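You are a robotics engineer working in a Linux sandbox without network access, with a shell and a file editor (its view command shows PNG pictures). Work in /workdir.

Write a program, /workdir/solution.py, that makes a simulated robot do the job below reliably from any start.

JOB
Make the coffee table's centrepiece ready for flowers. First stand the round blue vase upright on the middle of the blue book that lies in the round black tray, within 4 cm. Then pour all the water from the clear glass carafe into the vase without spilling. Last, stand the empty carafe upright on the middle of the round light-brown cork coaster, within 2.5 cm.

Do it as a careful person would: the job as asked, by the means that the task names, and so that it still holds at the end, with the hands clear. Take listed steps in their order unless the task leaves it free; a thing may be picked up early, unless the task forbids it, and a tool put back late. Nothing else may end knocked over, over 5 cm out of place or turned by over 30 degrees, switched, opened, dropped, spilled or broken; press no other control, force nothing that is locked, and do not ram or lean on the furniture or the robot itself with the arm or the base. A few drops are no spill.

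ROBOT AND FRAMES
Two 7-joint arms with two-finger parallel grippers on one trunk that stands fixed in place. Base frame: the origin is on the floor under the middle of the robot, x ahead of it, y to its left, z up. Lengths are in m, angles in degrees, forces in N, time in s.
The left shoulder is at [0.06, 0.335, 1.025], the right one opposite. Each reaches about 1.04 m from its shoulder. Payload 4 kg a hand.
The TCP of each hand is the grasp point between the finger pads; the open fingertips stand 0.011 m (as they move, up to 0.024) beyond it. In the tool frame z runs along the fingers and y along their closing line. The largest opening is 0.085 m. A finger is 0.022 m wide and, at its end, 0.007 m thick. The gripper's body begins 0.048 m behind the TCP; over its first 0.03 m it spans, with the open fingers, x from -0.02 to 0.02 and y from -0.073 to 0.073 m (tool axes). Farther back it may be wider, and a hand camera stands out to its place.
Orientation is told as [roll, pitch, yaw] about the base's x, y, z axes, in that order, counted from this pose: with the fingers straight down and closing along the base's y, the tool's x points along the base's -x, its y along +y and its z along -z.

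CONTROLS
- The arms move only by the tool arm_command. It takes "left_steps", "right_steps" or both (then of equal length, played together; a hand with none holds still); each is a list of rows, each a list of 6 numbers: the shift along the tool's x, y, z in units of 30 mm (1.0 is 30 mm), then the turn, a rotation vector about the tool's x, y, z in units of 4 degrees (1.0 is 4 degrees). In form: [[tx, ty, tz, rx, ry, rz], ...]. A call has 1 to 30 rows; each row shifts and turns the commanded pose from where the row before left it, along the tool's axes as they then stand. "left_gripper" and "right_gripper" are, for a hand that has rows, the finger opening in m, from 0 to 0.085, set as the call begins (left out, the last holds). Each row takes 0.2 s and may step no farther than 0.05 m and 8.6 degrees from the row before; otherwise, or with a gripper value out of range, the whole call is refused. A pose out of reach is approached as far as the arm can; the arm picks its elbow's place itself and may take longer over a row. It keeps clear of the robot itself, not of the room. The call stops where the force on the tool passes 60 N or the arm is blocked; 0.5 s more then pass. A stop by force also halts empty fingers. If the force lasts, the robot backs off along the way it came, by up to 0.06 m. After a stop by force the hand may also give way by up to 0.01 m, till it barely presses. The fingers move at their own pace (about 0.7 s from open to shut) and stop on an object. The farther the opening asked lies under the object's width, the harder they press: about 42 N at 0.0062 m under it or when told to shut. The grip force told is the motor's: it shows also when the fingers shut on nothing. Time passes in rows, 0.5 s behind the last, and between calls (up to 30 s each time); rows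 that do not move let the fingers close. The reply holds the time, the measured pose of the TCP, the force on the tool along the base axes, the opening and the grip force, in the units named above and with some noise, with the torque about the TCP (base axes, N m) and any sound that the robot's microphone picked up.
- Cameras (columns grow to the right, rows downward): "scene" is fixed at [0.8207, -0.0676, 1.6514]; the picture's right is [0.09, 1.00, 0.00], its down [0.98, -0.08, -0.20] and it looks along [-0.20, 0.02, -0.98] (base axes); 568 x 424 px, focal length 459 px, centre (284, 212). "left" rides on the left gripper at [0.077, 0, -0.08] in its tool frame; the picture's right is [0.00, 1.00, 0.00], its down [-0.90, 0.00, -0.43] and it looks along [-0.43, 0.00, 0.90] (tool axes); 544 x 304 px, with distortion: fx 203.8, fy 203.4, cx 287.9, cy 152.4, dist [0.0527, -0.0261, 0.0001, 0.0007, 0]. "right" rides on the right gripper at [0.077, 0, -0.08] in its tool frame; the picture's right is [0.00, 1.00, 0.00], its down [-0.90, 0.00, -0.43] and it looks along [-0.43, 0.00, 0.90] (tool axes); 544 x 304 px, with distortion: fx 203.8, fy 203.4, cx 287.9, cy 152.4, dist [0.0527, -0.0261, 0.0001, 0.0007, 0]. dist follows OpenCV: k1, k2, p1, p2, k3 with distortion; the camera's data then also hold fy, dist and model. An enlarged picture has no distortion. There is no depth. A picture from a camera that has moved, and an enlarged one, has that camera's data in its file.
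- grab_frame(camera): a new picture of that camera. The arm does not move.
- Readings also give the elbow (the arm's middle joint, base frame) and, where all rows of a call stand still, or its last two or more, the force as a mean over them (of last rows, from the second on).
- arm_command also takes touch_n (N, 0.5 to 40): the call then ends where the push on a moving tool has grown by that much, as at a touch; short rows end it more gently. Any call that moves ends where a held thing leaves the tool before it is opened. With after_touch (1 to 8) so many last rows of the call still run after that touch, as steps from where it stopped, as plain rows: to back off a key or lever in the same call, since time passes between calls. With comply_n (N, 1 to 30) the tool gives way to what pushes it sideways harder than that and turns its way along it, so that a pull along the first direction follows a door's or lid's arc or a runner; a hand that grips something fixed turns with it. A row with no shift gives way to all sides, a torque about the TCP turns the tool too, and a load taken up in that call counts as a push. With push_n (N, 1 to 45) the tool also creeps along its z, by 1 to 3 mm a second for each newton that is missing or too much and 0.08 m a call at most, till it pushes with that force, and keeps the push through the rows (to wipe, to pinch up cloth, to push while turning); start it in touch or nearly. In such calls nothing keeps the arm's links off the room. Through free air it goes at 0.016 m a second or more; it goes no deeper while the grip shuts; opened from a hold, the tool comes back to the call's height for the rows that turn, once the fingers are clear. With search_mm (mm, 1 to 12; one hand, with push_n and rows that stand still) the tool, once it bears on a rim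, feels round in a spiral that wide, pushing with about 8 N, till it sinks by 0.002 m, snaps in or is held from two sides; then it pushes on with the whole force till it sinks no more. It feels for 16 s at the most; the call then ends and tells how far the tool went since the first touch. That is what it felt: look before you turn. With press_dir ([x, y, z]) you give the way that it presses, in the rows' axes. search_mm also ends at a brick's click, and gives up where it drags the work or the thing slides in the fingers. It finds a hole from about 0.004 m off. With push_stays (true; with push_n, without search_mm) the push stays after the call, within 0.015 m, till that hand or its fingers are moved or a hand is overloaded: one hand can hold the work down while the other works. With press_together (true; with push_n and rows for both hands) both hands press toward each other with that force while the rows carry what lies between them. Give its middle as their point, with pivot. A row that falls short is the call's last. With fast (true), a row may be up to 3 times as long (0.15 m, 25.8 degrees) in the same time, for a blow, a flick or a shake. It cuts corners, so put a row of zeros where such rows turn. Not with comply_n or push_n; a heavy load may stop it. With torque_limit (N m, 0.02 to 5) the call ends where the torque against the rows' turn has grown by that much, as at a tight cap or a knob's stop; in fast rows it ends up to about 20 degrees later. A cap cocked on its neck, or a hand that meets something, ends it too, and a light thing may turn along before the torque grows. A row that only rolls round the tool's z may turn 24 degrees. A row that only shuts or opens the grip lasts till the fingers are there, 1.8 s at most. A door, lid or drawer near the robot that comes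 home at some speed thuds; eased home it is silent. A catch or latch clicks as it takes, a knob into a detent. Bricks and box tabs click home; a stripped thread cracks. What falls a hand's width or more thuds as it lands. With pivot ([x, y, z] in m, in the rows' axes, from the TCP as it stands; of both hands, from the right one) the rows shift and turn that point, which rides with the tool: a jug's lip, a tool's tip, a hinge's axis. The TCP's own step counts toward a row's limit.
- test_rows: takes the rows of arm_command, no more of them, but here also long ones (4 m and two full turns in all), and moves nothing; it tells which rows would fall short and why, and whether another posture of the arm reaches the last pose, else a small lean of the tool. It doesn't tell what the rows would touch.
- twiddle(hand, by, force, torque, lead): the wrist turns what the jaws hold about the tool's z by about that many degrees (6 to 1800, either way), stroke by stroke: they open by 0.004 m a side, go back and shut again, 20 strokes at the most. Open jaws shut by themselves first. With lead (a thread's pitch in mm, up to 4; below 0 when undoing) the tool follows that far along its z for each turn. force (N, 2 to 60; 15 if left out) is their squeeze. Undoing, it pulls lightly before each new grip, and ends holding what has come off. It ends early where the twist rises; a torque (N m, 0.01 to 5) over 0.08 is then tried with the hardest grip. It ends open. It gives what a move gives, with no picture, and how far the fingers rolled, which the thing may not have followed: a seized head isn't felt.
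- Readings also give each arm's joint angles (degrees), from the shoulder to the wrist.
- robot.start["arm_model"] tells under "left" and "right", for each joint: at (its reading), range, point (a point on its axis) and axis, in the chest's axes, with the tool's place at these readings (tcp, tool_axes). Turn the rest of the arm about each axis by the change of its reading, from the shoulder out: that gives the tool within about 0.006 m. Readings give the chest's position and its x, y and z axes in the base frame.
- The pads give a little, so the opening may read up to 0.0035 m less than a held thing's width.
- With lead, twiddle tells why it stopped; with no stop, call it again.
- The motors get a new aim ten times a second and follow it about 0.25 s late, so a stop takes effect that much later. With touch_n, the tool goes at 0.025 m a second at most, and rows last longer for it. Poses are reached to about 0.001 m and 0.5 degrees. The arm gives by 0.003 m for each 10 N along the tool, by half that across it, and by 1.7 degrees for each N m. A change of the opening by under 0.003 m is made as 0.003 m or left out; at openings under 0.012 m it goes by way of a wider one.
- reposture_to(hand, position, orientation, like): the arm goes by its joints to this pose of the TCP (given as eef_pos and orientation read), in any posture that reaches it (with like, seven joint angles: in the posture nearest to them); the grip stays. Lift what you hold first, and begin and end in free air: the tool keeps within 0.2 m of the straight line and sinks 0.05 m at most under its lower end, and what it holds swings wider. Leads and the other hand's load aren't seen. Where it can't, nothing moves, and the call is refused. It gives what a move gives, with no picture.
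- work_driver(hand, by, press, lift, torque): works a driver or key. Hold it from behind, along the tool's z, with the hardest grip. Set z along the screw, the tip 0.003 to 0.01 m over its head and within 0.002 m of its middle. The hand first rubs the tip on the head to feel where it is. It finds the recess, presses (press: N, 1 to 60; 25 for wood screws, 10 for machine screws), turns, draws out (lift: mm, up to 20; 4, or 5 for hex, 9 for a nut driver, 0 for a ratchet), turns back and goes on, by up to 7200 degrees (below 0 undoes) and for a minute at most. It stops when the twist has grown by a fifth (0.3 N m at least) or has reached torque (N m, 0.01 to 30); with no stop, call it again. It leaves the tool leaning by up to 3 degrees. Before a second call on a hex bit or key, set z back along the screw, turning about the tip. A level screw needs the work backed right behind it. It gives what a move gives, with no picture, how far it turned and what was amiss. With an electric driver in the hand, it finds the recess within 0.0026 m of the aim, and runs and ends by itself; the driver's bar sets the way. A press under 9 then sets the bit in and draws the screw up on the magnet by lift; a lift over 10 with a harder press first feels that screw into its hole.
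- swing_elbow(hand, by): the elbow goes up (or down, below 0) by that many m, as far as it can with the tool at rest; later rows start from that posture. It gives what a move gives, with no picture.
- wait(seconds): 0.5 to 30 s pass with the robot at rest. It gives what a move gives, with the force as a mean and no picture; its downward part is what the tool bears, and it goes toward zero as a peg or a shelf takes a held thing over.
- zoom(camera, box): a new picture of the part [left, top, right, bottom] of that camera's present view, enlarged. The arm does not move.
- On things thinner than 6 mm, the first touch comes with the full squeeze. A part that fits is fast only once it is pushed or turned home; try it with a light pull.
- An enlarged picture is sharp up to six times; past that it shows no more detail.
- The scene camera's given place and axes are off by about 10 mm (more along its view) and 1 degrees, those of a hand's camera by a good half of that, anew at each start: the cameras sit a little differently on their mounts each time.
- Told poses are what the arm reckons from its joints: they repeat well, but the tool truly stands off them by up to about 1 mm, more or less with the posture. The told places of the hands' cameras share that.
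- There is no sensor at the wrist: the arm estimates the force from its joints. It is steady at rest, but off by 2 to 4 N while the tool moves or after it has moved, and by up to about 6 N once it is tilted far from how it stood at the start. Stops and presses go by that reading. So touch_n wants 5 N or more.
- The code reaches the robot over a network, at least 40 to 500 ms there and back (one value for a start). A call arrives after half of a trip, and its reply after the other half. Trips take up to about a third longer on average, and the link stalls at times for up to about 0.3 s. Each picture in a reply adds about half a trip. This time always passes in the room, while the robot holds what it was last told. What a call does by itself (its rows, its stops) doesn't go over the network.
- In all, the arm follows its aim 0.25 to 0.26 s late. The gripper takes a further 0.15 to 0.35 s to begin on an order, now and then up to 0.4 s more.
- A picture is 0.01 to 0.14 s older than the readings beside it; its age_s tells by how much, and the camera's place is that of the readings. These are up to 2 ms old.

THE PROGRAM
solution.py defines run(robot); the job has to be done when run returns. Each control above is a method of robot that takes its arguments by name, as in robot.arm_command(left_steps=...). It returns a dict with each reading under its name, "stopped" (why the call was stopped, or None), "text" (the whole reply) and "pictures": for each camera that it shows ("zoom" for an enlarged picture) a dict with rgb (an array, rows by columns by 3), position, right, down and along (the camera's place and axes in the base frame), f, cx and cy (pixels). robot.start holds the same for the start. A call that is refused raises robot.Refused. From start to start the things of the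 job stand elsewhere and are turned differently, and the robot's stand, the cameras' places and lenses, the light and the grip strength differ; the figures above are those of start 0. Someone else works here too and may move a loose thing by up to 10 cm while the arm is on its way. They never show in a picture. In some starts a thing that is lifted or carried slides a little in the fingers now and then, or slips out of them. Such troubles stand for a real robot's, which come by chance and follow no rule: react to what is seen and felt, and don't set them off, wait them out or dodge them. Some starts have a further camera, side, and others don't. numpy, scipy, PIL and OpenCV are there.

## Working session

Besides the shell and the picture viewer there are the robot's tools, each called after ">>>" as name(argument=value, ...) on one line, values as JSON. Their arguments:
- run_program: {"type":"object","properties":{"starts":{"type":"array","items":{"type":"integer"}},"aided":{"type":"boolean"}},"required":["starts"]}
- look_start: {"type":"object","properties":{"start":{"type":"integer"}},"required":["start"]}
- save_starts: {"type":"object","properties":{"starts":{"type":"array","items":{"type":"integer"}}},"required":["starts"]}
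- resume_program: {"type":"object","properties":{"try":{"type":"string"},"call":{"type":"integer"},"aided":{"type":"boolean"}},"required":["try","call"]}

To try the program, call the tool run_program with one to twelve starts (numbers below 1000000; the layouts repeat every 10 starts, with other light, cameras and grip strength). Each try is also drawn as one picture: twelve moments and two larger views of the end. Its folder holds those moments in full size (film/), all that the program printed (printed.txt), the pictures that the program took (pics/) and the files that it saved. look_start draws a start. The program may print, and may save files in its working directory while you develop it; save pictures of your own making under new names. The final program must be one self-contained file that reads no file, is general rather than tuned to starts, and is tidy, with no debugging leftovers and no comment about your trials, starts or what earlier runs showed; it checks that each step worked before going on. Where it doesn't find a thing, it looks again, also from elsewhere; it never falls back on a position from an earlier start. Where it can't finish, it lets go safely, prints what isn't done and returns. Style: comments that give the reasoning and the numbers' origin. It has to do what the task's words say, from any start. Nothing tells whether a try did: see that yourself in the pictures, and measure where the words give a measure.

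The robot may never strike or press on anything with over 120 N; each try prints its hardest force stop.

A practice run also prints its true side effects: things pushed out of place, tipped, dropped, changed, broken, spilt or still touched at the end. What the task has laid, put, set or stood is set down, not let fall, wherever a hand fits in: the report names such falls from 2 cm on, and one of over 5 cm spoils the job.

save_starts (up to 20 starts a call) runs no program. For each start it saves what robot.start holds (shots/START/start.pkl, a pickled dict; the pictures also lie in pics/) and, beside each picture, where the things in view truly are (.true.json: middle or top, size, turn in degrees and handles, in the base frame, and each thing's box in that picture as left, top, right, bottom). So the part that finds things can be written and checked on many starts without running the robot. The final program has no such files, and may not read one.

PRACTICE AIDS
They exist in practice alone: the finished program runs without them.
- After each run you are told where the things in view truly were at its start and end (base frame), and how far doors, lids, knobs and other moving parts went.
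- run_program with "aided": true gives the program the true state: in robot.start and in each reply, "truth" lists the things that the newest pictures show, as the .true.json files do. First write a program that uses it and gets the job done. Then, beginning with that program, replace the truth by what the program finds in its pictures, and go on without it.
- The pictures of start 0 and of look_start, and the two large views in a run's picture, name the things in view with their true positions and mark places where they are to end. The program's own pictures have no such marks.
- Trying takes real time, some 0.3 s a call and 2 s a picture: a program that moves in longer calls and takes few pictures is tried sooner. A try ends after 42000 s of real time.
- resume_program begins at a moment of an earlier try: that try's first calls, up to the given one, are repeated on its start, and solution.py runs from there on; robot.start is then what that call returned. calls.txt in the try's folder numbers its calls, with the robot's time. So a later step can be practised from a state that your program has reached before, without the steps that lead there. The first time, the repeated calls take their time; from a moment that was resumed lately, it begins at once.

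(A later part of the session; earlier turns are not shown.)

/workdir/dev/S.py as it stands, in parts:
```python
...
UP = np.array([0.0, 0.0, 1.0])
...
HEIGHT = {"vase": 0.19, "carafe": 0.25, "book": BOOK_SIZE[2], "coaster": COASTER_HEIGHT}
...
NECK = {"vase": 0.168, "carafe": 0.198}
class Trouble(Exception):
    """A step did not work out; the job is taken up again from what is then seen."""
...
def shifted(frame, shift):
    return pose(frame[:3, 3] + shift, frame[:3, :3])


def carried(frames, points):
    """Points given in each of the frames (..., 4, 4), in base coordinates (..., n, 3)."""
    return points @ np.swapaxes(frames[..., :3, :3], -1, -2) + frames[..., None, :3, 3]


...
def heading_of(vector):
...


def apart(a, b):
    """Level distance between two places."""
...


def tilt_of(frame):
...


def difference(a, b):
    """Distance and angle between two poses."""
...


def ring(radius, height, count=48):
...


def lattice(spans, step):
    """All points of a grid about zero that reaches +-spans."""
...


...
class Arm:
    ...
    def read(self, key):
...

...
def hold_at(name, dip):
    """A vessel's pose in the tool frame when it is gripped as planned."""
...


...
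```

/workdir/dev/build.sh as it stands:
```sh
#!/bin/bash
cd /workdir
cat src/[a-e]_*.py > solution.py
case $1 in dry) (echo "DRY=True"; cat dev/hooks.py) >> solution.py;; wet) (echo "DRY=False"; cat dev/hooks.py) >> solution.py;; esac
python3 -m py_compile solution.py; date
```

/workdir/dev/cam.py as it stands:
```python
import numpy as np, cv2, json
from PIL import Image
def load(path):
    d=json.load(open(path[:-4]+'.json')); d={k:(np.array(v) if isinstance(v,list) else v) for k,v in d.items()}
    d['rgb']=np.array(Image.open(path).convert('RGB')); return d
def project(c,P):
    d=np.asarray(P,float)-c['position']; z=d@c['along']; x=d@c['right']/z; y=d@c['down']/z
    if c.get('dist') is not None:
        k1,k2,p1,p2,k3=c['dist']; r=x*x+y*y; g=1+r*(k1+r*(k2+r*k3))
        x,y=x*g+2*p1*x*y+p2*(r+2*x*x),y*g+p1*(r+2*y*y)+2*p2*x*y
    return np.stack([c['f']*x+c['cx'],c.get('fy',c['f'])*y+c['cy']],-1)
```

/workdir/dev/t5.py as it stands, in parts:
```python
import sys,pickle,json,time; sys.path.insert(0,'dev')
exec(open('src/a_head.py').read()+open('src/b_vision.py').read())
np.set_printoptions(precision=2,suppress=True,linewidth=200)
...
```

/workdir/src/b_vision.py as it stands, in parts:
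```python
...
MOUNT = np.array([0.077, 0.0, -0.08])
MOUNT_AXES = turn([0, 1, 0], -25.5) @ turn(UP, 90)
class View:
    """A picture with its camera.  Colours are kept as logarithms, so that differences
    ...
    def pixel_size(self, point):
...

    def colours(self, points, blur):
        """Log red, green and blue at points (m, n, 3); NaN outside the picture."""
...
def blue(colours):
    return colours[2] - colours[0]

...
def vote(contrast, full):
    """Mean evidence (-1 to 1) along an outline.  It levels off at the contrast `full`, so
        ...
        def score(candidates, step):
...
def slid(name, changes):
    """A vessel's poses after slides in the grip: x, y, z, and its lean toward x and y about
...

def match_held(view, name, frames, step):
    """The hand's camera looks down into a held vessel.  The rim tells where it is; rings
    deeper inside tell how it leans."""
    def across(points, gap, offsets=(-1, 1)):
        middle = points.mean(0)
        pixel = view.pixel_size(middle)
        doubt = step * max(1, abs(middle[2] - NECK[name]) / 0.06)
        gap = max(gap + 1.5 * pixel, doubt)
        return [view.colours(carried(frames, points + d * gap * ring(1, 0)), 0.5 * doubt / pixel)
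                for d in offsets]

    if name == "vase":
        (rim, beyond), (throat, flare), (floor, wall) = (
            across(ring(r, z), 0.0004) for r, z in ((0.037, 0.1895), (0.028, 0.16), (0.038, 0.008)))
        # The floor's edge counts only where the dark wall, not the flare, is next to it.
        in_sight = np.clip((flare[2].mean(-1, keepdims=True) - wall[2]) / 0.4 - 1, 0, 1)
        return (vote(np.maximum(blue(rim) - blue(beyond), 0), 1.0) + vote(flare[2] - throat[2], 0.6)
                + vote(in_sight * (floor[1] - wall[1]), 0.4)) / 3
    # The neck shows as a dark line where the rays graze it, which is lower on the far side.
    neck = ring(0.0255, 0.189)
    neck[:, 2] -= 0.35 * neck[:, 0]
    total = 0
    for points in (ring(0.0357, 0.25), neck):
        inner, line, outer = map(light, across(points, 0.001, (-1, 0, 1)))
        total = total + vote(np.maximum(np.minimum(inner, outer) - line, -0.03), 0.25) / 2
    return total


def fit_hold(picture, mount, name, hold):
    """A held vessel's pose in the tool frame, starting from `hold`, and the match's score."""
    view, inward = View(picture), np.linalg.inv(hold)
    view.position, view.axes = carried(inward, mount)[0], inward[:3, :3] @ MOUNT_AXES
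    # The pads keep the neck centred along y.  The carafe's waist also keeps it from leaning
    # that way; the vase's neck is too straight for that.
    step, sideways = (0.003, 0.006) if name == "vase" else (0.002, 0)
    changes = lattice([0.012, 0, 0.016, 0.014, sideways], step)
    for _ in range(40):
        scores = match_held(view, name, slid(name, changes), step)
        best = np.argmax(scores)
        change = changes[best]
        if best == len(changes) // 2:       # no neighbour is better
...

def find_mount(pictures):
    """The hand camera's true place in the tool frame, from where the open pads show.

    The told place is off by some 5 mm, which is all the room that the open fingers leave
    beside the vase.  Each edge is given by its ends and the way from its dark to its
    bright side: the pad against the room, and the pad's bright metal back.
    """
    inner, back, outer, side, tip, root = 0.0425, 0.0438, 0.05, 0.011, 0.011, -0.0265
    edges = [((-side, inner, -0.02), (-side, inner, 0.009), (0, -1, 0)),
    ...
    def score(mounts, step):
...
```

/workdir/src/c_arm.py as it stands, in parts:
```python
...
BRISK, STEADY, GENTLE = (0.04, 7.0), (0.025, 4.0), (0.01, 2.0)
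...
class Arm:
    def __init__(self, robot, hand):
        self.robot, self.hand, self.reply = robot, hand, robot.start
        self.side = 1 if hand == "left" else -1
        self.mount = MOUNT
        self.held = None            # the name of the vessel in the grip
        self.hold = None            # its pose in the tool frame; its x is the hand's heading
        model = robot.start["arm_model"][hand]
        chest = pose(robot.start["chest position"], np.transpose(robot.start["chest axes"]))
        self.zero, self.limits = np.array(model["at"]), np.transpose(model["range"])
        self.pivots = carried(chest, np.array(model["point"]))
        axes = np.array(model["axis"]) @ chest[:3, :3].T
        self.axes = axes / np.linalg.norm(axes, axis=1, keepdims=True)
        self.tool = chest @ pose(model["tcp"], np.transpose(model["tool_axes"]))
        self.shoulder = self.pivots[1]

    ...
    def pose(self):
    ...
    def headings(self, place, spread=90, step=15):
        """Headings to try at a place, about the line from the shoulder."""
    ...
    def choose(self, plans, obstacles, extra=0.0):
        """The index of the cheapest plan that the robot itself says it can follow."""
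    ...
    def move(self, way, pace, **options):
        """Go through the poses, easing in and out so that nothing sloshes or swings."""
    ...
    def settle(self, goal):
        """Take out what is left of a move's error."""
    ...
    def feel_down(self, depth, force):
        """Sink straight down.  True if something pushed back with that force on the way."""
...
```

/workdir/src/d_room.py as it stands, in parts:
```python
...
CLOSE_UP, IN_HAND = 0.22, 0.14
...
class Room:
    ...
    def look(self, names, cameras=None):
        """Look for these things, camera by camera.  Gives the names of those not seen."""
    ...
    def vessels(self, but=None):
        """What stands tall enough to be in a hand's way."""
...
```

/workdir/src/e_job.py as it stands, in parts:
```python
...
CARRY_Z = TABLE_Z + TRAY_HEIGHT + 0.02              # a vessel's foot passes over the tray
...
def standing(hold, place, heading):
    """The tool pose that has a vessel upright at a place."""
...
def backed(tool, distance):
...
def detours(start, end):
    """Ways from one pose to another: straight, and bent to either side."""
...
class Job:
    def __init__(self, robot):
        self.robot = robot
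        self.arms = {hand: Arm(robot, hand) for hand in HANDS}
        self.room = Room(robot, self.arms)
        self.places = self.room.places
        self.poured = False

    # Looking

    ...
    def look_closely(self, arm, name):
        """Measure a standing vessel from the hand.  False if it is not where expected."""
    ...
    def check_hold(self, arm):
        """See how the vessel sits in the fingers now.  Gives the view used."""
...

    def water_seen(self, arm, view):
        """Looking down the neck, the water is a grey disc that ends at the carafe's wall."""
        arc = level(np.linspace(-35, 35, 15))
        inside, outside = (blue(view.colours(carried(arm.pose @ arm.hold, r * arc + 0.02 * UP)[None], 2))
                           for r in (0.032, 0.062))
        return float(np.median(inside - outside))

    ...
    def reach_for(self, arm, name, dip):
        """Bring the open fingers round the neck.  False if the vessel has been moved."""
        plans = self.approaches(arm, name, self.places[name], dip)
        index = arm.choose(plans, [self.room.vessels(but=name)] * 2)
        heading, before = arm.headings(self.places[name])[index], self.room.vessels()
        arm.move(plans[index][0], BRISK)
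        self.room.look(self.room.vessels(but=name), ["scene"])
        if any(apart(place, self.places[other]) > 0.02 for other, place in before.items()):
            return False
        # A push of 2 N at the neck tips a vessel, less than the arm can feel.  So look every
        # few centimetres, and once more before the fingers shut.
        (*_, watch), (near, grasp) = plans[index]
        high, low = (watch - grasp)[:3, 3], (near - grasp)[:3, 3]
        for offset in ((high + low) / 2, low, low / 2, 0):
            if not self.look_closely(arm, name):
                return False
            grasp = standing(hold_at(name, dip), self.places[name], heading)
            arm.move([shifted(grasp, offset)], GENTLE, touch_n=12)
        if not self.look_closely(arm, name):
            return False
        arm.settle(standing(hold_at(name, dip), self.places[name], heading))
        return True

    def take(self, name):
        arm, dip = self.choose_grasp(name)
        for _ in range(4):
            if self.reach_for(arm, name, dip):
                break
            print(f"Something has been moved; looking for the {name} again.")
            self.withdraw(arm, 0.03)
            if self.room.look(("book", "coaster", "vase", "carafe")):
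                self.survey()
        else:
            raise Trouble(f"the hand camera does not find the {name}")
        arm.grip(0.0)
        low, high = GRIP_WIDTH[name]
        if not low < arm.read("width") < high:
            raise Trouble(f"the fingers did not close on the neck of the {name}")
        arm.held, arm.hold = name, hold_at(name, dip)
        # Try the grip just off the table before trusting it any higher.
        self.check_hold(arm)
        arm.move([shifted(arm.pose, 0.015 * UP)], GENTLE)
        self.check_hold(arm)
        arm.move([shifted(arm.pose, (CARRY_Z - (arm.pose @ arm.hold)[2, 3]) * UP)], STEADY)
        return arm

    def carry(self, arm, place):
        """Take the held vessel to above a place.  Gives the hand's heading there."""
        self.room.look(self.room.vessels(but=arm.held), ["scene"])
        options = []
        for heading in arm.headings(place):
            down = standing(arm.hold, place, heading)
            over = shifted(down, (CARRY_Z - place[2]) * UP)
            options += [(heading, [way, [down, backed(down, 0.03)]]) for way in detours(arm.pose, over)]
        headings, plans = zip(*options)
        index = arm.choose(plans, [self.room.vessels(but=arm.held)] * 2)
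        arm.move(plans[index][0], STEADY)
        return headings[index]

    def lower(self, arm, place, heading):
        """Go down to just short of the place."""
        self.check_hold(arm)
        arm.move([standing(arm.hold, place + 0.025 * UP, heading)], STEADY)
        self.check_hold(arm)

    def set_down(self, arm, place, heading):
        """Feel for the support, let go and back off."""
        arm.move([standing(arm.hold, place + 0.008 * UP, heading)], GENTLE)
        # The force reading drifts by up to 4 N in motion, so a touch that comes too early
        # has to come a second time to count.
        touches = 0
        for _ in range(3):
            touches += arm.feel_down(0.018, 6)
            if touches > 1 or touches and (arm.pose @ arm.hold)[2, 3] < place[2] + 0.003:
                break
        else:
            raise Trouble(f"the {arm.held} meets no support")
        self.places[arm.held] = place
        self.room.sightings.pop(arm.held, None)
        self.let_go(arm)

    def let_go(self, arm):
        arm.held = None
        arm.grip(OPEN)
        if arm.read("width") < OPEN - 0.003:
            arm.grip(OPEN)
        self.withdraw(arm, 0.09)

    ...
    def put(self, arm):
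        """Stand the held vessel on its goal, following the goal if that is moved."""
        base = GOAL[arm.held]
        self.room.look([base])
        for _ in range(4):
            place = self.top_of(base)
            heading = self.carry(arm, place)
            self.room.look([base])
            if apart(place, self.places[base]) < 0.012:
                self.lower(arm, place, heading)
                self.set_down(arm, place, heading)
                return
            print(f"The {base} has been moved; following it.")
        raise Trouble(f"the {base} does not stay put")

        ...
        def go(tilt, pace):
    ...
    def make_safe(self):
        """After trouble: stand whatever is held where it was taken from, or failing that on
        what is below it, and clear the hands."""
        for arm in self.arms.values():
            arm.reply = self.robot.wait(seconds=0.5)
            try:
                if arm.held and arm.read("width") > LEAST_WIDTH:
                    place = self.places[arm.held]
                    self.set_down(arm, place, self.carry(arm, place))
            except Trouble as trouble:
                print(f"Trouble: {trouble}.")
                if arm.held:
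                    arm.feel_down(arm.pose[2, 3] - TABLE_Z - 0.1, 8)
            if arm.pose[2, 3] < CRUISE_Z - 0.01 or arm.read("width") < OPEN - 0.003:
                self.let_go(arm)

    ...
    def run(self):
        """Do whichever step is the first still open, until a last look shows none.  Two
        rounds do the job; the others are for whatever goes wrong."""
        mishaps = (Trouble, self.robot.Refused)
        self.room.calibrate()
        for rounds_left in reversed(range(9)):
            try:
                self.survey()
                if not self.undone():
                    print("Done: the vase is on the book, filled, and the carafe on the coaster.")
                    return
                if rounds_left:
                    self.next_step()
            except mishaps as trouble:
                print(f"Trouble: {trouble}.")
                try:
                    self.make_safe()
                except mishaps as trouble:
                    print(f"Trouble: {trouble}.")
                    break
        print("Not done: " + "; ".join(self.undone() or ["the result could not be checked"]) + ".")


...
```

View /workdir/dev/m1.png

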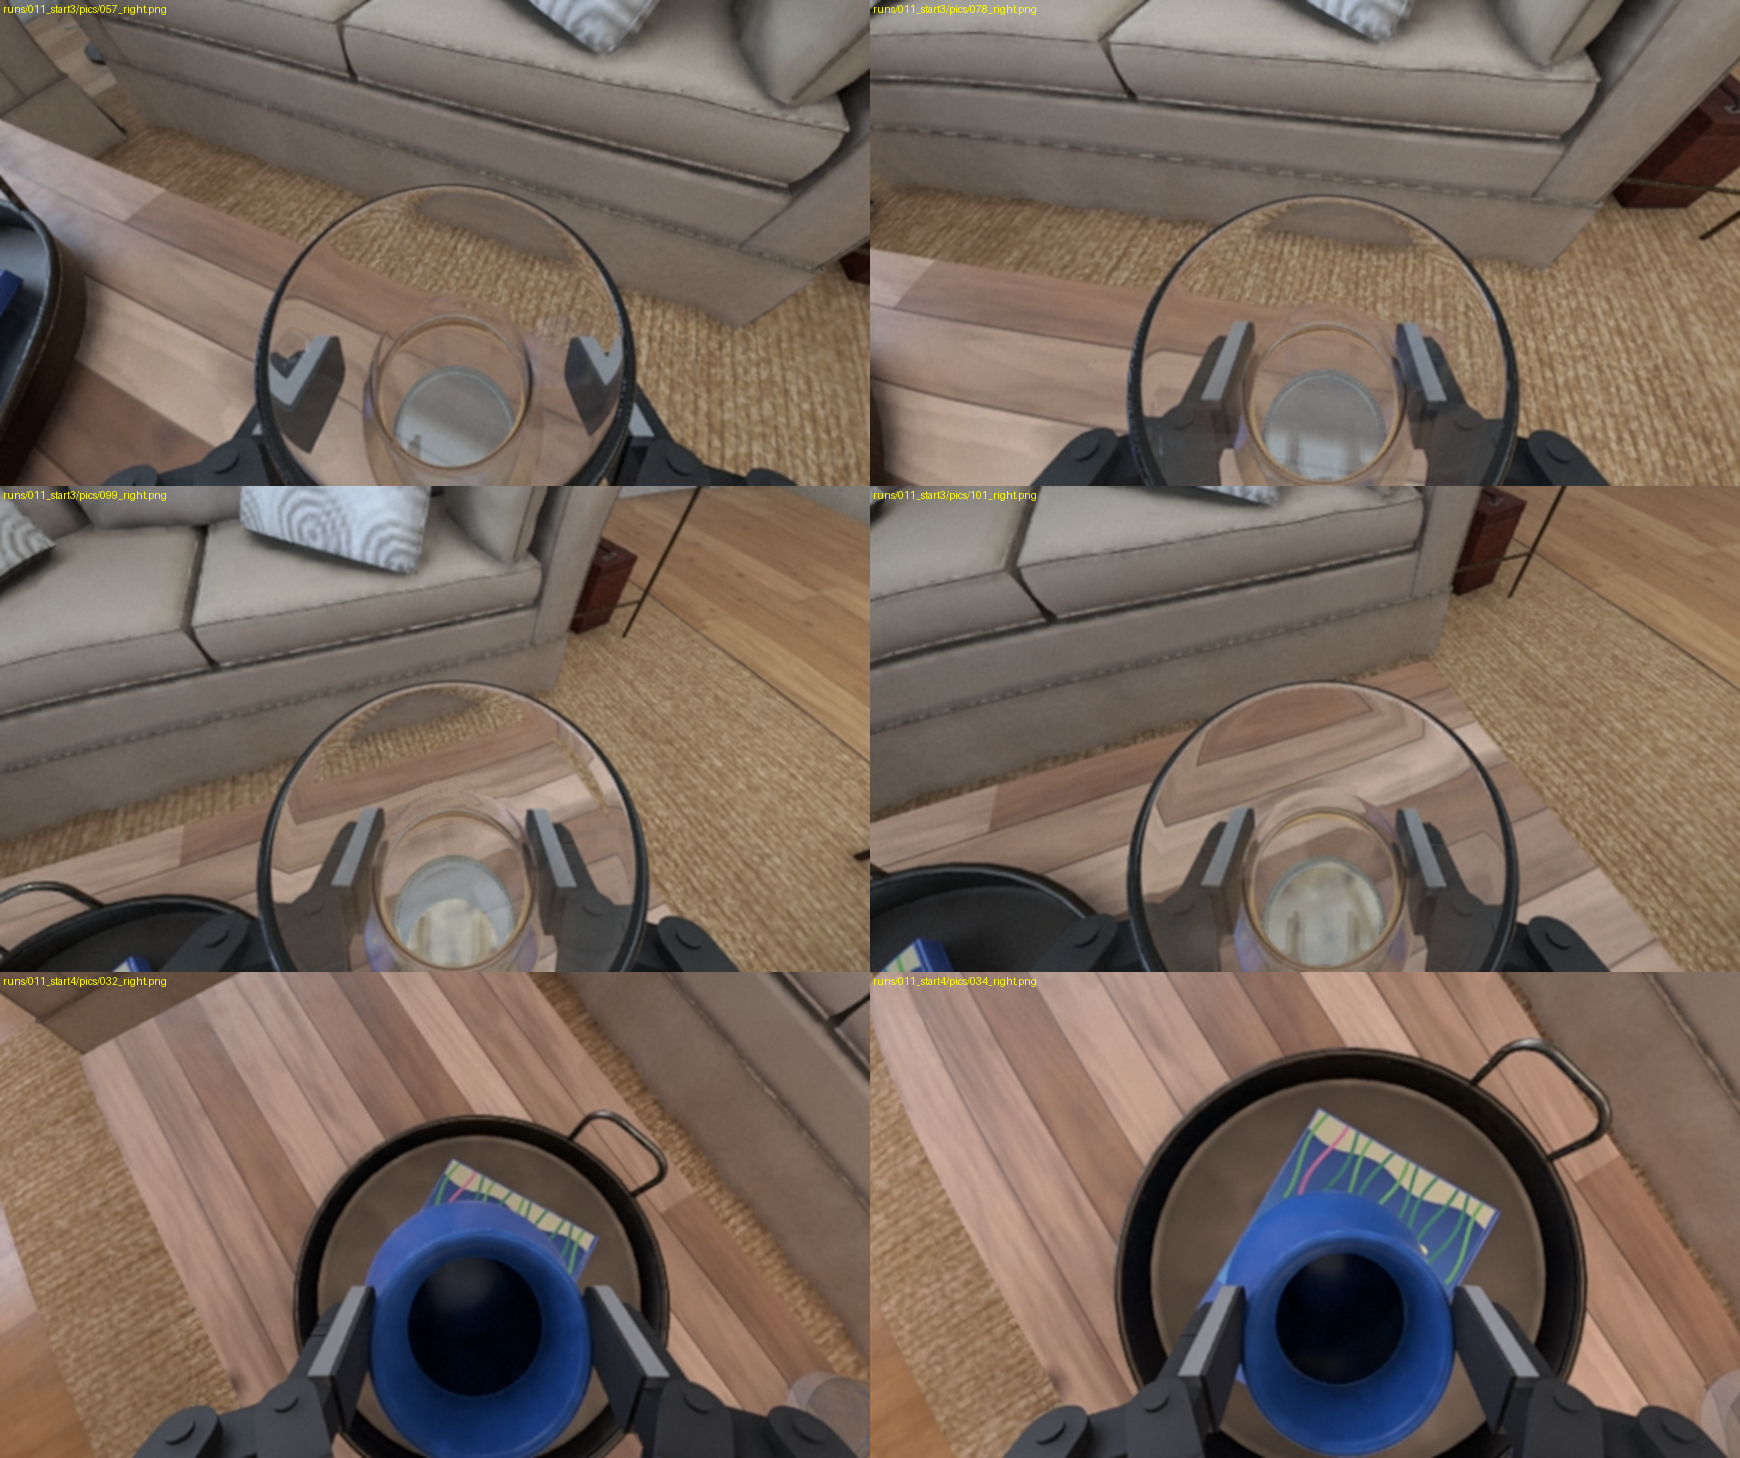

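```bash
cd /workdir && python3 - <<'E'
s=open('src/b_vision.py').read()
i=s.index('def match_held'); j=s.index('def find_mount')
s=s[:i]+'''def match_held(view, name, frames, step):
    """The hand's camera looks down into a held vessel.  The rim tells where it is; rings
    deeper inside tell how they lean."""
    def across(points, width, offsets=(-1, 1)):
        middle = points.mean(0)
        pixel = view.pixel_size(middle)
        doubt = max(step * max(1, abs(middle[2] - NECK[name]) / 0.06), width)
        gap = doubt + 1.5 * pixel
        return [view.colours(carried(frames, points + d * gap * ring(1, 0)), 0.5 * doubt / pixel)
                for d in offsets]

    if name == "vase":
        (rim, beyond), (throat, flare), (floor, wall) = (
            across(ring(r, z), 0.0004) for r, z in ((0.037, 0.1895), (0.028, 0.16), (0.038, 0.008)))
        # The floor's edge counts only where the dark wall, not the flare, is next to it.
        in_sight = np.clip((flare[2].mean(-1, keepdims=True) - wall[2]) / 0.4 - 1, 0, 1)
        return (vote(np.maximum(blue(rim) - blue(beyond), 0), 1.0) + vote(flare[2] - throat[2], 0.6)
                + vote(in_sight * (floor[1] - wall[1]), 0.4)) / 3
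    # The neck shows as a dark line where the rays graze it, which is lower on the far side.
    neck = ring(P[0], P[1])
    neck[:, 2] -= P[2] * neck[:, 0]
    total = 0
    for points, width in ((ring(0.0357, 0.25), P[3]), (neck, P[4])):
        inner, line, outer = map(light, across(points, width, (-1, 0, 1)))
        total = total + vote(np.maximum(np.minimum(inner, outer) - line, -0.03), 0.25) / 2
    return total

P=[0.0255,0.189,0.35,0.001,0.002]
def fit_hold(picture, mount, name, hold):
    """A held vessel's pose in the tool frame, starting from `hold`, and the match's score."""
    view, inward = View(picture), np.linalg.inv(hold)
    view.position, view.axes = carried(inward, mount)[0], inward[:3, :3] @ MOUNT_AXES

    def refined(change, step):
        for _ in range(40):
            changes = change + lattice([step] * 5, step)
            scores = match_held(view, name, slid(name, changes), step)
            if scores.max() > scores[len(scores) // 2]:
                change = changes[np.argmax(scores)]
            elif step > 0.0003:
                step /= 2
            else:
                break
        return hold @ slid(name, change[None])[0], float(scores.max())

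    # The pads keep the neck centred along y.  The carafe's waist also keeps it from leaning
    # that way; the vase's neck is too straight for that.
    step, sideways = (0.003, 0.006) if name == "vase" else (0.002, 0)
    slides = lattice([0.014, 0, 0.018, 0.014, sideways], step)
    likeliest = slides[np.argsort(-match_held(view, name, slid(name, slides), step))[:4]]
    return max((refined(change, 0.001) for change in (np.zeros(5), *likeliest)),
               key=lambda found: found[1])


'''+s[j:]
open('src/b_vision.py','w').write(s)
E
dev/build.sh >/dev/null && cp solution.py dev/S.py && cat > dev/t11.py <<'E'
import pickle,sys,time,glob,re; sys.path.insert(0,'dev')
from S import *
import S
from cam import load
np.set_printoptions(precision=1,suppress=True,linewidth=220)
D=[(f'h{d}',p,m,h) for n,d,p,m,h in pickle.load(open('runs/010_start1/holds.pkl','rb')) if n=='carafe']
def add(r,hand,m,ids):
    for i in ids.split(): D.append((f'{r[-1]}:{i}',load(f'runs/{r}/pics/{i}_{hand}.png'),MOUNT+np.array(m)/1000,hold_at('carafe',30)))
add('009_start0','right',[-3.4,-4.1,3.6],'057 062')
add('011_start3','right',[11.8,2.1,0],'078 083 092 099 101')
add('011_start4','right',[3,-6.6,3.2],'062 067')
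ls=lambda r,h:[f.split('/')[-1][:3] for f in sorted(glob.glob(f'runs/{r}/pics/*{h}.png'))]
add('011_start2','right',[2.4,-.2,-1.3],' '.join(ls('011_start2','right')[15:23:2]))
add('011_start9','left',[1.5,4.9,-1.1],' '.join(ls('011_start9','left')[15:18:2]))
m=(find_mount([load('runs/006_start8/pics/000_right.png')])[0]-MOUNT)*1000
add('006_start8','right',m,'036 044 054 062 071 079 090 098'); add('007_start8','right',m,'045 054 062')
print([d[0] for d in D])
for P in eval(sys.argv[1]):
    S.P=P; R=[]; t=time.time()
    for l,p,m,h in D:
        g,q=fit_hold(p,m,'carafe',h@slid('carafe',np.array([[-.004,0,.003,-.005,0]]))[0]); d=np.linalg.inv(h)@g
        R.append([*np.degrees(d[:2,2]),*((carried(d,.25*UP)[0]-.25*UP)*1000)[::2],q*100])
    R=np.array(R); print(P,(time.time()-t)/len(D),R.mean(0),R.std(0)); print(R.T[[0,1,4]])
E
python3 dev/t11.py "[[0.0255,0.189,0.35,0.001,0.001],[0.0255,0.189,0.35,0.001,0.002],[0.0255,0.189,0.35,0.001,0.003],[0.0255,0.189,0.35,0.0015,0.002],[0.0255,0.189,0.35,0.0007,0.0015]]"
```

```text
['h30', 'h30', 'h30', 'h22', 'h16', 'h30', '0:057', '0:062', '3:078', '3:083', '3:092', '3:099', '3:101', '4:062', '4:067', '2:061', '2:066', '2:084', '2:087', '9:062', '9:067', '8:036', '8:044', '8:054', '8:062', '8:071', '8:079', '8:090', '8:098', '8:045', '8:054', '8:062']
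[0.0255, 0.189, 0.35, 0.001, 0.001] 0.2086872160434723 [ 1.  -0.1  0.9  0.6 27.7] [1.  0.8 1.  0.6 4.5]
[[ 0.7 -0.2  1.   0.7 -1.7  0.2  1.2  1.   1.   2.9  1.9  1.4 -0.5  1.2  0.2  1.9  2.4  2.9  2.6  1.2  1.2  1.7  1.4  1.   1.   0.   0.2  0.2  1.4  1.4 -0.2  2.1]
 [-0.5 -0.2 -0.5 -1.   1.2  1.2 -0.5 -0.5  0.  -1.  -2.1  0.7  1.7 -0.5 -0.5 -0.5 -1.  -0.7 -0.2 -0.   0.5  0.2 -0.7 -0.2  0.  -0.5 -0.2 -0.2  0.5  1.4 -0.   0.5]
 [32.2 30.6 34.  22.  24.7 27.5 32.2 31.  25.  24.5 22.4 25.3 24.8 33.5 31.3 28.7 23.9 30.5 31.6 29.8 30.6 33.9 25.7 31.9 32.3 29.2 23.9 20.7 28.7 15.  27.9 22.2]]
[0.0255, 0.189, 0.35, 0.001, 0.002] 0.21962066739797592 [ 1.2 -0.1  1.   0.6 25.1] [1.2 0.8 1.  0.6 4.5]
[[ 0.2 -1.2  1.   2.1 -2.9  0.   1.4  1.7  1.9  2.9  2.9  1.2 -0.5  1.2  1.   1.7  2.1  2.1  2.6  0.5  1.   2.1  1.9  1.7  1.2  0.2  0.7  1.9  1.9  1.7 -0.2  2.1]
 [-0.5  1.4 -0.2 -1.   2.9  0.7 -0.5 -1.  -0.5 -1.  -1.2 -1.  -0.5 -0.5 -0.5 -0.5 -0.7 -0.2 -0.2 -0.   0.5  0.2 -0.7 -0.2 -0.   0.   0.2  0.7 -0.   1.4  0.2  0. ]
 [29.1 25.3 31.  20.7 22.5 25.6 27.3 26.4 21.1 20.1 20.4 21.8 21.4 29.5 27.5 25.8 23.4 28.  25.9 27.2 26.9 32.3 21.7 31.1 32.1 27.4 20.1 19.1 28.8 10.9 28.2 25.4]]
[0.0255, 0.189, 0.35, 0.001, 0.003] 0.2225058302283287 [ 1.5 -0.3  1.   0.6 22.7] [1.4 0.8 1.1 0.6 3.8]
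[[-0.5 -0.5  1.   1.9 -0.5 -0.5  1.7  1.9  1.9  2.6  2.9  1.2 -0.2  1.2  1.2  1.4  2.1  1.9  2.6  1.4  1.2  2.1  1.4  1.7  1.2  0.2  1.7  1.9  1.9  7.6  0.2  1.9]
 [ 1.  -0.5 -0.7 -1.2  1.4  1.  -0.5 -0.7 -0.5 -1.4 -1.2 -1.  -1.2 -0.5 -0.5 -1.  -0.7 -0.2 -0.2 -1.  -1.   0.2  0.2 -0.2 -0.   0.   1.7  0.7 -0.5 -1.2 -0.2  0.5]
 [24.6 23.4 27.5 21.5 19.9 22.2 25.  24.2 19.4 18.1 18.6 21.1 20.6 26.  24.3 21.8 19.8 26.  22.3 23.9 24.8 27.3 17.1 26.6 28.9 25.2 19.1 19.4 25.  10.4 27.1 24.1]]
[0.0255, 0.189, 0.35, 0.0015, 0.002] 0.21982144564390182 [ 1.  -0.2  1.   0.7 21.8] [2.6 1.4 1.5 0.8 4.7]
[[  1.9   0.    0.2   1.9  -1.9   1.7   1.7   1.9   1.2   3.6   4.3   1.2 -12.    1.2   0.7   0.5   1.9   2.6   2.6   0.5   0.7   2.1   1.7   1.7   1.7   0.5   0.7   1.9   1.7   0.7   0.5   2.6]
 [  0.2   1.7  -0.2  -1.    2.4   0.2  -0.7  -0.7   0.5  -1.4  -1.4  -0.   -6.7  -0.7  -0.2  -1.   -0.5  -0.2  -0.2  -0.    0.2   0.2  -0.7  -0.2   0.    0.2   0.2   0.5   0.    2.1   0.7  -0.2]
 [ 29.   25.8  27.3  18.4  21.5  24.2  24.5  23.   15.4  14.5  14.9  16.6  18.3  25.1  23.2  22.5  20.1  23.7  21.3  23.   23.8  28.3  19.8  26.7  29.   24.4  18.6  16.2  26.2   8.5  24.1  19.8]]
[0.0255, 0.189, 0.35, 0.0007, 0.0015] 0.21811051666736603 [ 1.  -0.1  0.8  0.5 29.5] [1.  0.6 1.  0.5 5.3]
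[[ 0.2 -0.5  0.5  0.7 -0.5  0.   1.2  1.   1.4  2.9  2.9  1.2 -0.7  1.   0.7  1.7  1.9  2.1  2.1  0.2  0.   1.7  1.2  1.4  1.2  0.   0.2  0.7  1.7  1.4 -0.5  2.6]
 [-0.5 -0.5 -0.5 -0.2  1.   1.2 -0.5 -0.7 -0.5 -1.4 -1.4  0.7  0.5 -0.5 -0.5 -0.2 -0.7 -0.2 -0.2  0.2  0.7  0.  -0.5 -0.2  0.2 -0.   0.   0.5  0.2  1.4  0.2 -0. ]
 [35.4 33.4 36.3 21.7 16.9 30.2 30.6 30.2 27.1 25.9 25.5 28.  26.5 37.2 34.6 30.8 28.8 33.3 32.7 33.  33.7 36.9 27.4 33.1 34.5 31.1 24.5 21.3 30.6 15.6 30.6 25.8]]
```

```bash
cd /workdir && python3 - <<'E'
s=open('src/b_vision.py').read()
s=s.replace('''        doubt = max(step * max(1, abs(middle[2] - NECK[name]) / 0.06), width)
        gap = doubt + 1.5 * pixel
''','''        doubt = step * max(1, abs(middle[2] - NECK[name]) / 0.06)
        gap = max(width + 1.5 * pixel, doubt)
''').replace("    neck[:, 2] -= P[2] * neck[:, 0]\n","    neck[:, 2] -= P[2] * neck[:, 0]; neck[:,0]+=P[5]\n")
open('src/b_vision.py','w').write(s)
E
dev/build.sh >/dev/null && cp solution.py dev/S.py; python3 dev/t11.py "[[0.0255,0.189,0.35,0.001,0.001,0],[0.0255,0.189,0.35,0.001,0.002,-.001],[0.0255,0.189,0.35,0.0015,0.002,-.001],[0.026,0.187,0.35,0.001,0.002,0],[0.0265,0.185,0.35,0.001,0.002,0],[0.026,0.187,0.45,0.001,0.002,0],[0.0265,0.185,0.25,0.001,0.002,0]]"
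```

```text
['h30', 'h30', 'h30', 'h22', 'h16', 'h30', '0:057', '0:062', '3:078', '3:083', '3:092', '3:099', '3:101', '4:062', '4:067', '2:061', '2:066', '2:084', '2:087', '9:062', '9:067', '8:036', '8:044', '8:054', '8:062', '8:071', '8:079', '8:090', '8:098', '8:045', '8:054', '8:062']
[0.0255, 0.189, 0.35, 0.001, 0.001, 0] 0.24823424965143204 [ 1.  -0.1  0.9  0.5 40.2] [1.  0.7 1.  0.5 5.6]
[[ 0.5  0.   0.7  1.  -1.7  0.2  0.7  0.7  0.7  2.9  3.1  0.7 -0.5  0.7  0.5  2.1  2.1  2.6  2.4  1.2  1.2  1.2  1.4  0.7  1.   0.  -0.2  0.   1.4  1.7  0.   2.4]
 [-0.2 -0.5 -0.2 -0.7  1.7  0.7 -0.2  0.   0.  -0.7 -0.7  0.7  1.7 -0.5 -0.2 -0.5 -1.2 -0.2 -0.2 -0.   0.5 -0.2 -1.2 -0.5  0.  -0.5 -0.2 -0.2 -0.5  1.2 -0.2  0. ]
 [43.4 43.4 45.2 31.7 27.6 38.3 43.8 43.9 38.7 39.8 39.9 39.2 39.  48.9 46.9 42.2 38.1 44.3 44.2 45.2 47.2 45.6 35.5 41.9 44.9 43.7 38.6 34.  38.7 24.9 38.5 30.2]]
[0.0255, 0.189, 0.35, 0.001, 0.002, -0.001] 0.25225086510181427 [-0.2 -0.1  0.6  0.2 42.3] [1.  0.5 1.1 0.5 6.9]
[[-0.5 -1.4 -0.7 -0.5 -1.7  0.  -0.5 -0.2  0.   2.1  2.1 -0.5 -1.9 -0.5 -0.7  0.5  1.   1.   1.2 -1.4 -1.2  0.5 -0.7 -0.5  0.  -1.2 -0.5 -0.5  1.4  0.2 -1.4  1.2]
 [-0.2  0.  -0.2 -0.  -0.7 -1.2 -0.  -0.5 -0.2 -0.7 -0.5  0.7  1.  -0.2  0.2 -0.5 -1.  -0.2 -0.  -0.   0.2  0.5 -0.2 -0.5  0.2  0.  -0.2 -0.   0.   1.4 -0.5  0.7]
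 [45.6 46.5 47.6 31.6 26.3 39.6 44.8 42.6 39.7 38.8 38.6 41.5 39.5 53.  52.3 49.9 47.7 49.4 49.  49.2 48.3 48.9 36.  43.8 46.8 42.8 35.4 30.6 39.8 27.2 42.6 38.8]]
[0.0255, 0.189, 0.35, 0.0015, 0.002, -0.001] 0.26978151500225067 [ 0.  -0.1  0.8  0.2 42.4] [1.2 0.7 1.3 0.6 6.7]
[[-0.7 -1.2  0.  -0.5 -1.4 -1.9  0.5  0.2  0.2  2.6  3.1 -0.2 -2.1  0.5 -0.5  0.   1.   0.5  1.4 -1.7 -1.7  0.7  0.   0.   0.2 -0.5 -0.2 -0.2  1.7  0.2 -0.7  1.7]
 [-0.2 -1.  -0.2 -1.   0.5  0.5 -0.5 -0.5 -0.2 -0.7 -0.7  0.5  1.9 -0.2  0.5 -0.7 -1.2 -1.  -0.5  0.5  0.7  0.2 -0.5 -0.2  0.5 -0.  -0.2 -0.2  0.   1.4  0.   0.7]
 [44.5 44.3 45.6 31.6 29.  38.9 45.9 43.3 39.2 38.2 39.  40.1 39.9 53.6 52.1 50.  46.1 47.6 47.2 51.3 50.9 48.3 37.4 45.7 47.6 43.8 35.8 32.8 43.1 25.7 41.6 36.6]]
[0.026, 0.187, 0.35, 0.001, 0.002, 0] 0.26296212524175644 [ 0.4 -0.   0.8  0.3 42.6] [0.9 0.6 1.  0.5 7. ]
[[-0.5 -0.2  0.5  0.  -2.1 -1.   0.   0.   0.7  2.1  2.1  1.  -0.7  0.2  0.   1.2  1.4  1.4  1.4  0.  -0.2  0.5  0.7  0.2  0.5 -0.5 -0.5  0.   1.4  0.7 -0.7  1.9]
 [-0.2 -0.5 -0.5 -0.7  1.   1.   0.2 -0.2 -0.5 -0.7 -0.7  0.7  0.7  0.   0.7 -0.7 -0.7 -0.2  0.2 -0.  -0.   0.2 -1.   0.   0.2 -0.  -0.2 -0.2  0.5  1.2 -0.5  0.7]
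 [46.  45.6 47.2 32.1 25.  38.4 45.5 43.3 40.3 38.7 38.7 42.1 39.9 53.3 52.1 49.7 47.2 49.5 48.8 50.2 50.1 49.9 37.  43.7 47.2 44.8 37.2 32.2 39.8 26.7 43.2 37.2]]
[0.0265, 0.185, 0.35, 0.001, 0.002, 0] 0.2609383687376976 [-0.1 -0.   0.6  0.3 42.4] [1.  0.5 1.  0.6 6.7]
[[-0.7 -1.  -0.5 -0.5 -2.1 -1.4 -0.7 -1.   0.5  2.1  2.1  0.  -1.2  0.  -0.2  0.7  1.   1.   1.  -0.7 -1.2  0.  -0.2 -0.2  0.  -1.2 -0.5  0.   1.4  0.2 -1.4  1.2]
 [-0.2 -0.7 -0.5 -0.  -0.7  0.5  0.2  0.2 -1.  -0.7 -0.7  0.5  1.   0.2  0.5 -0.2 -0.2  0.2  0.   0.  -0.2  0.2 -0.7 -0.   0.2  0.  -0.2 -0.2  0.   1.4 -0.5  0.7]
 [45.6 45.9 47.2 31.3 27.8 37.8 45.3 41.7 42.1 38.8 38.6 42.7 41.1 51.4 51.9 50.4 47.5 49.5 49.  50.9 49.8 48.4 36.7 43.3 46.  42.3 34.9 30.6 38.8 27.5 42.1 38.9]]
[0.026, 0.187, 0.45, 0.001, 0.002, 0] 0.2721480056643486 [-0.3 -0.   0.4  0.3 42.1] [1.1 0.6 1.1 0.5 6.5]
[[-0.7 -1.4 -0.5 -0.7 -1.9 -1.   0.   0.  -0.2  2.1  2.1 -0.5 -1.9 -0.2 -0.5  0.7  0.5  1.4  1.2 -2.4 -2.1  0.5  0.   0.  -0.2 -1.2 -1.2 -1.   0.5  0.7 -1.4  0.5]
 [-0.2 -0.5 -0.5 -0.5 -0.5  1.  -0.  -0.2 -0.2 -1.  -0.7  0.7  1.  -0.   0.7  0.  -0.7 -0.5 -0.   0.5  0.5  0.5 -0.7 -0.5  0.5  0.   0.  -0.  -0.   1.4 -0.  -0.5]
 [46.9 45.9 47.5 34.7 26.9 39.9 45.9 44.6 38.5 38.9 38.8 40.4 39.6 53.7 50.6 47.  45.  47.2 48.  45.4 47.2 50.6 36.8 45.3 46.4 44.  36.4 31.3 41.  25.3 41.5 36.4]]
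[0.0265, 0.185, 0.25, 0.001, 0.002, 0] 0.2621563673019409 [ 0.6 -0.1  0.9  0.3 41.8] [0.8 0.6 0.9 0.5 6.8]
[[ 0.5  0.   0.5  0.2 -1.2  0.7 -0.2 -0.5  1.9  1.9  1.9  1.4  0.   0.7  0.2  1.4  1.7  1.4  1.4  0.2  0.2  1.2 -0.5  0.5  0.2  0.   0.2  0.7  1.   0.7  0.   0.7]
 [-0.2 -0.5 -0.5 -0.5  0.5 -1.2  0.5  0.2 -1.2 -0.7 -0.5 -0.2  0.7  0.   0.  -0.7 -1.  -0.2  0.2  0.   0.2  1.   0.7 -0.2  0.2  0.2 -0.2 -0.2 -0.2  1.4  0.2  0. ]
 [43.2 45.6 46.3 28.5 25.1 39.5 42.6 38.6 43.5 39.9 39.8 44.6 42.8 47.9 49.7 48.5 45.2 48.2 47.5 54.8 53.1 45.2 36.  41.1 45.6 42.  35.2 32.  38.8 27.1 42.3 37.7]]
```

```bash
cd /workdir && python3 - <<'E'
s=open('src/b_vision.py').read()
s=s.replace("ring(P[0], P[1])","ring(0.0265, 0.185)").replace("P[2] * neck[:, 0]; neck[:,0]+=P[5]","0.3 * neck[:, 0]").replace("P[3]","0.001").replace("P[4]","0.002").replace("\nP=[0.0255,0.189,0.35,0.001,0.002]\n","\n\n").replace("tell how they lean","tell how it leans")
open('src/b_vision.py','w').write(s)

s=open('src/c_arm.py').read()
s=s.replace('''its x is the hand's heading
''','''its x is the hand's heading
        self.seat = None            # that pose as the fingers closed
''')
open('src/c_arm.py','w').write(s)

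s=open('src/e_job.py').read()
def sub(a,b,new):
    global s
    i=s.index(a); j=s.index(b,i); s=s[:i]+new+s[j:]
s=s.replace('''        self.poured = False
''','''        self.poured = False
        self.regrips = 0
''')
s=s.replace('''    def water_seen''','''    def insist_on_seat(self, arm):
        """A neck that has slid 6 mm or 7 degrees is a third of the way off the pads: have it
        set down and taken afresh.  Be less strict each time, so that the job gets on."""
        self.check_hold(arm)
        neck = pose(NECK[arm.held] * UP)
        distance, angle = difference(arm.seat @ neck, arm.hold @ neck)
        if max(distance / 0.006, angle / 7) > 1 + 0.25 * self.regrips:
            self.regrips += 1
            raise Trouble(f"the {arm.held} has slid in the fingers")

    def water_seen''')
sub('''        if not self.look_closely(arm, name):
            return False
        arm.settle(''','    def take','''        arm.settle(grasp)
        planned, rim = hold_at(name, dip), pose(HEIGHT[name] * UP)
        seen, score = fit_hold(self.room.view(arm.hand).picture, arm.mount, name, planned)
        return score > IN_HAND and difference(planned @ rim, seen @ rim)[0] < 0.008

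''')
sub('        # Try the grip just off','    def let_go','''        self.check_hold(arm)
        arm.seat, stood = arm.hold, arm.pose
        # Try the grip close to the table before trusting it any higher.
        for rise, pace in ((0.012, GENTLE), (0.04, GENTLE), (CARRY_Z - self.places[name][2], STEADY)):
            arm.move([shifted(stood, rise * UP)], pace)
            self.insist_on_seat(arm)
        return arm

    def carry(self, arm, place):
        """Take the held vessel to above a place."""
        self.room.look(self.room.vessels(but=arm.held), ["scene"])
        lifted = shifted(arm.pose, max(CARRY_Z - (arm.pose @ arm.hold)[2, 3], 0) * UP)
        plans = []
        for heading in arm.headings(place):
            down = standing(arm.hold, place, heading)
            over = shifted(down, (CARRY_Z - place[2]) * UP)
            plans += [[[lifted, *way], [down, backed(down, 0.03)]] for way in detours(lifted, over)]
        arm.move(plans[arm.choose(plans, [self.room.vessels(but=arm.held)] * 2)][0], STEADY)

    def set_down(self, arm, place):
        """Lower the vessel, upright however it has slid, feel for the support and let go."""
        heading = heading_of((arm.pose @ arm.hold)[:3, 0])
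        self.check_hold(arm)
        if (arm.pose @ arm.hold)[2, 3] > place[2] + 0.05:
            arm.move([standing(arm.hold, place + 0.03 * UP, heading)], STEADY)
            self.check_hold(arm)
        for attempt in range(4):
            if (arm.pose @ arm.hold)[2, 3] > place[2] + 0.002 or attempt:
                arm.move([standing(arm.hold, place + 0.008 * UP, heading)], GENTLE)
            # The force reading drifts by up to 4 N in motion, so the picture has to agree
            # that the foot is down and flat.
            touched = arm.feel_down(0.018 + 0.008 * attempt, 6 + attempt)
            self.check_hold(arm)
            foot = arm.pose @ arm.hold
            if touched and foot[2, 3] < place[2] + 0.004 * (1 + attempt) and tilt_of(foot) < 3 + attempt:
                break
        else:
            raise Trouble(f"the {arm.held} does not come to stand")
        self.places[arm.held] = place
        self.room.sightings.pop(arm.held, None)
        self.let_go(arm)

''')
s=s.replace('''            heading = self.carry(arm, place)
''','''            self.carry(arm, place)
''').replace('''                self.lower(arm, place, heading)
                self.set_down(arm, place, heading)
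''','''                self.set_down(arm, place)
''').replace('''                    self.set_down(arm, place, self.carry(arm, place))
''','''                    if apart((arm.pose @ arm.hold)[:3, 3], place) > 0.05:
                        self.carry(arm, place)
                    self.set_down(arm, place)
''').replace('''        self.check_hold(arm)
        try:
            go(AIM''','''        self.insist_on_seat(arm)
        try:
            go(AIM''').replace("reversed(range(9))","reversed(range(12))")
open('src/e_job.py','w').write(s)
E
dev/build.sh wet
```

```text
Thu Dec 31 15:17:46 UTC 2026
```

>>> run_program(starts=[0,3,4,5,6,7,9,12], aided=true)

```text
start 0: the program ran to its end; ended at 190 s after 130 calls; force stops 0; side effects: none; picture: runs/012_start0/film.png
truly, at the start (base frame, m): round vase middle [0.629, -0.159, 0.525], turned -14.0 degrees; hardback book middle [0.695, 0.2, 0.446], turned 28.0 degrees; carafe middle [0.909, -0.22, 0.555], turned 162.0 degrees; coaster middle [0.722, -0.349, 0.433], turned 41.0 degrees
truly, at the end (base frame, m): round vase middle [0.695, 0.201, 0.552], turned -30.0 degrees; hardback book middle [0.695, 0.2, 0.446], turned 28.0 degrees; carafe middle [0.724, -0.35, 0.561], turned -177.0 degrees; coaster middle [0.722, -0.349, 0.433], turned 41.0 degrees
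truly, parts that move: blue book cover turns from 0 (shut) to 178 (open) degrees: -0 at the start, -0 to -0 on the way, -0 at the end

start 3: the program ran to its end; ended at 736 s after 476 calls; force stops 0; side effects: none; picture: runs/012_start3/film.png
truly, at the start (base frame, m): round vase middle [0.406, -0.227, 0.525], turned -48.0 degrees; hardback book middle [0.645, 0.289, 0.446], turned 28.0 degrees; carafe middle [0.865, -0.214, 0.555], turned -12.0 degrees; coaster middle [0.698, -0.054, 0.433], turned 126.0 degrees
truly, at the end (base frame, m): round vase middle [0.644, 0.291, 0.552], turned -19.0 degrees; hardback book middle [0.645, 0.289, 0.446], turned 28.0 degrees; carafe middle [0.872, -0.242, 0.555], turned 86.0 degrees; coaster middle [0.698, -0.054, 0.433], turned 126.0 degrees
truly, parts that move: blue book cover turns from 0 (shut) to 178 (open) degrees: -0 at the start, -0 to -0 on the way, -0 at the end

start 4: the program ran to its end; ended at 255 s after 165 calls; force stops 0; side effects: none; picture: runs/012_start4/film.png
truly, at the start (base frame, m): round vase middle [0.475, -0.333, 0.525], turned 102.0 degrees; hardback book middle [0.645, 0.205, 0.446], turned 28.0 degrees; carafe middle [0.919, -0.135, 0.555], turned 24.0 degrees; coaster middle [0.548, -0.121, 0.433], turned -8.0 degrees
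truly, at the end (base frame, m): round vase middle [0.643, 0.209, 0.552], turned 108.0 degrees; hardback book middle [0.645, 0.205, 0.446], turned 28.0 degrees; carafe middle [0.55, -0.117, 0.561], turned 103.0 degrees; coaster middle [0.548, -0.12, 0.433], turned -8.0 degrees
truly, parts that move: blue book cover turns from 0 (shut) to 178 (open) degrees: -0 at the start, -0 to -0 on the way, -0 at the end

start 5: the program ran to its end; ended at 583 s after 369 calls; force stops 0; side effects: none; picture: runs/012_start5/film.png
truly, at the start (base frame, m): round vase middle [0.423, -0.18, 0.525], turned 0.0 degrees; hardback book middle [0.585, 0.15, 0.446], turned 28.0 degrees; carafe middle [0.74, -0.343, 0.555], turned 143.0 degrees; coaster middle [0.514, -0.36, 0.433], turned -140.0 degrees
truly, at the end (base frame, m): round vase middle [0.583, 0.147, 0.552], turned 21.0 degrees; hardback book middle [0.585, 0.15, 0.446], turned 28.0 degrees; carafe middle [0.513, -0.358, 0.561], turned 154.0 degrees; coaster middle [0.514, -0.36, 0.433], turned -140.0 degrees
truly, parts that move: blue book cover turns from 0 (shut) to 178 (open) degrees: -0 at the start, -0 to -0 on the way, -0 at the end

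start 6: the program ran to its end; ended at 326 s after 222 calls; force stops 0; side effects: none; picture: runs/012_start6/film.png
truly, at the start (base frame, m): round vase middle [0.479, -0.206, 0.525], turned 2.0 degrees; hardback book middle [0.633, 0.15, 0.446], turned 28.0 degrees; carafe middle [0.834, -0.199, 0.555], turned 154.0 degrees; coaster middle [0.653, -0.26, 0.433], turned 25.0 degrees
truly, at the end (base frame, m): round vase middle [0.637, 0.143, 0.552], turned -25.0 degrees; hardback book middle [0.633, 0.15, 0.446], turned 28.0 degrees; carafe middle [0.654, -0.258, 0.561], turned 96.0 degrees; coaster middle [0.653, -0.26, 0.433], turned 25.0 degrees
truly, parts that move: blue book cover turns from 0 (shut) to 178 (open) degrees: -0 at the start, -0 to -0 on the way, -0 at the end

start 7: the program ran to its end; ended at 1548 s after 811 calls; force stops 0; side effects: none; picture: runs/012_start7/film.png
truly, at the start (base frame, m): round vase middle [0.42, -0.293, 0.525], turned -174.0 degrees; hardback book middle [0.645, 0.098, 0.446], turned 28.0 degrees; carafe middle [0.763, -0.392, 0.555], turned 172.0 degrees; coaster middle [0.847, -0.256, 0.433], turned -25.0 degrees
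truly, at the end (base frame, m): round vase middle [0.643, 0.097, 0.552], turned 158.0 degrees; hardback book middle [0.645, 0.098, 0.446], turned 28.0 degrees; carafe middle [0.709, -0.35, 0.555], turned 177.0 degrees; coaster middle [0.847, -0.256, 0.433], turned -25.0 degrees
truly, parts that move: blue book cover turns from 0 (shut) to 178 (open) degrees: -0 at the start, -0 to -0 on the way, -0 at the end

start 9: the program ran to its end; ended at 365 s after 196 calls; force stops 0; side effects: none; picture: runs/012_start9/film.png
truly, at the start (base frame, m): round vase middle [0.518, 0.035, 0.525], turned 6.0 degrees; hardback book middle [0.645, 0.418, 0.446], turned 28.0 degrees; carafe middle [0.688, 0.037, 0.555], turned -179.0 degrees; coaster middle [0.581, -0.147, 0.433], turned 159.0 degrees
truly, at the end (base frame, m): round vase middle [0.646, 0.411, 0.552], turned -12.0 degrees; hardback book middle [0.645, 0.418, 0.446], turned 28.0 degrees; carafe middle [0.584, -0.142, 0.561], turned -125.0 degrees; coaster middle [0.581, -0.147, 0.433], turned 160.0 degrees
truly, parts that move: blue book cover turns from 0 (shut) to 178 (open) degrees: -0 at the start, -0 to -0 on the way, -0 at the end

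start 12: the program ran to its end; ended at 176 s after 101 calls; force stops 0; side effects: none; picture: runs/012_start12/film.png
truly, at the start (base frame, m): round vase middle [0.493, -0.318, 0.525], turned -167.0 degrees; hardback book middle [0.611, 0.2, 0.446], turned 28.0 degrees; carafe middle [0.667, -0.294, 0.555], turned -27.0 degrees; coaster middle [0.608, -0.149, 0.433], turned 23.0 degrees
truly, at the end (base frame, m): round vase middle [0.618, 0.203, 0.552], turned -155.0 degrees; hardback book middle [0.611, 0.2, 0.446], turned 28.0 degrees; carafe middle [0.617, -0.146, 0.561], turned 17.0 degrees; coaster middle [0.608, -0.149, 0.433], turned 23.0 degrees
truly, parts that move: blue book cover turns from 0 (shut) to 178 (open) degrees: -0 at the start, -0 to -0 on the way, -0 at the end
```

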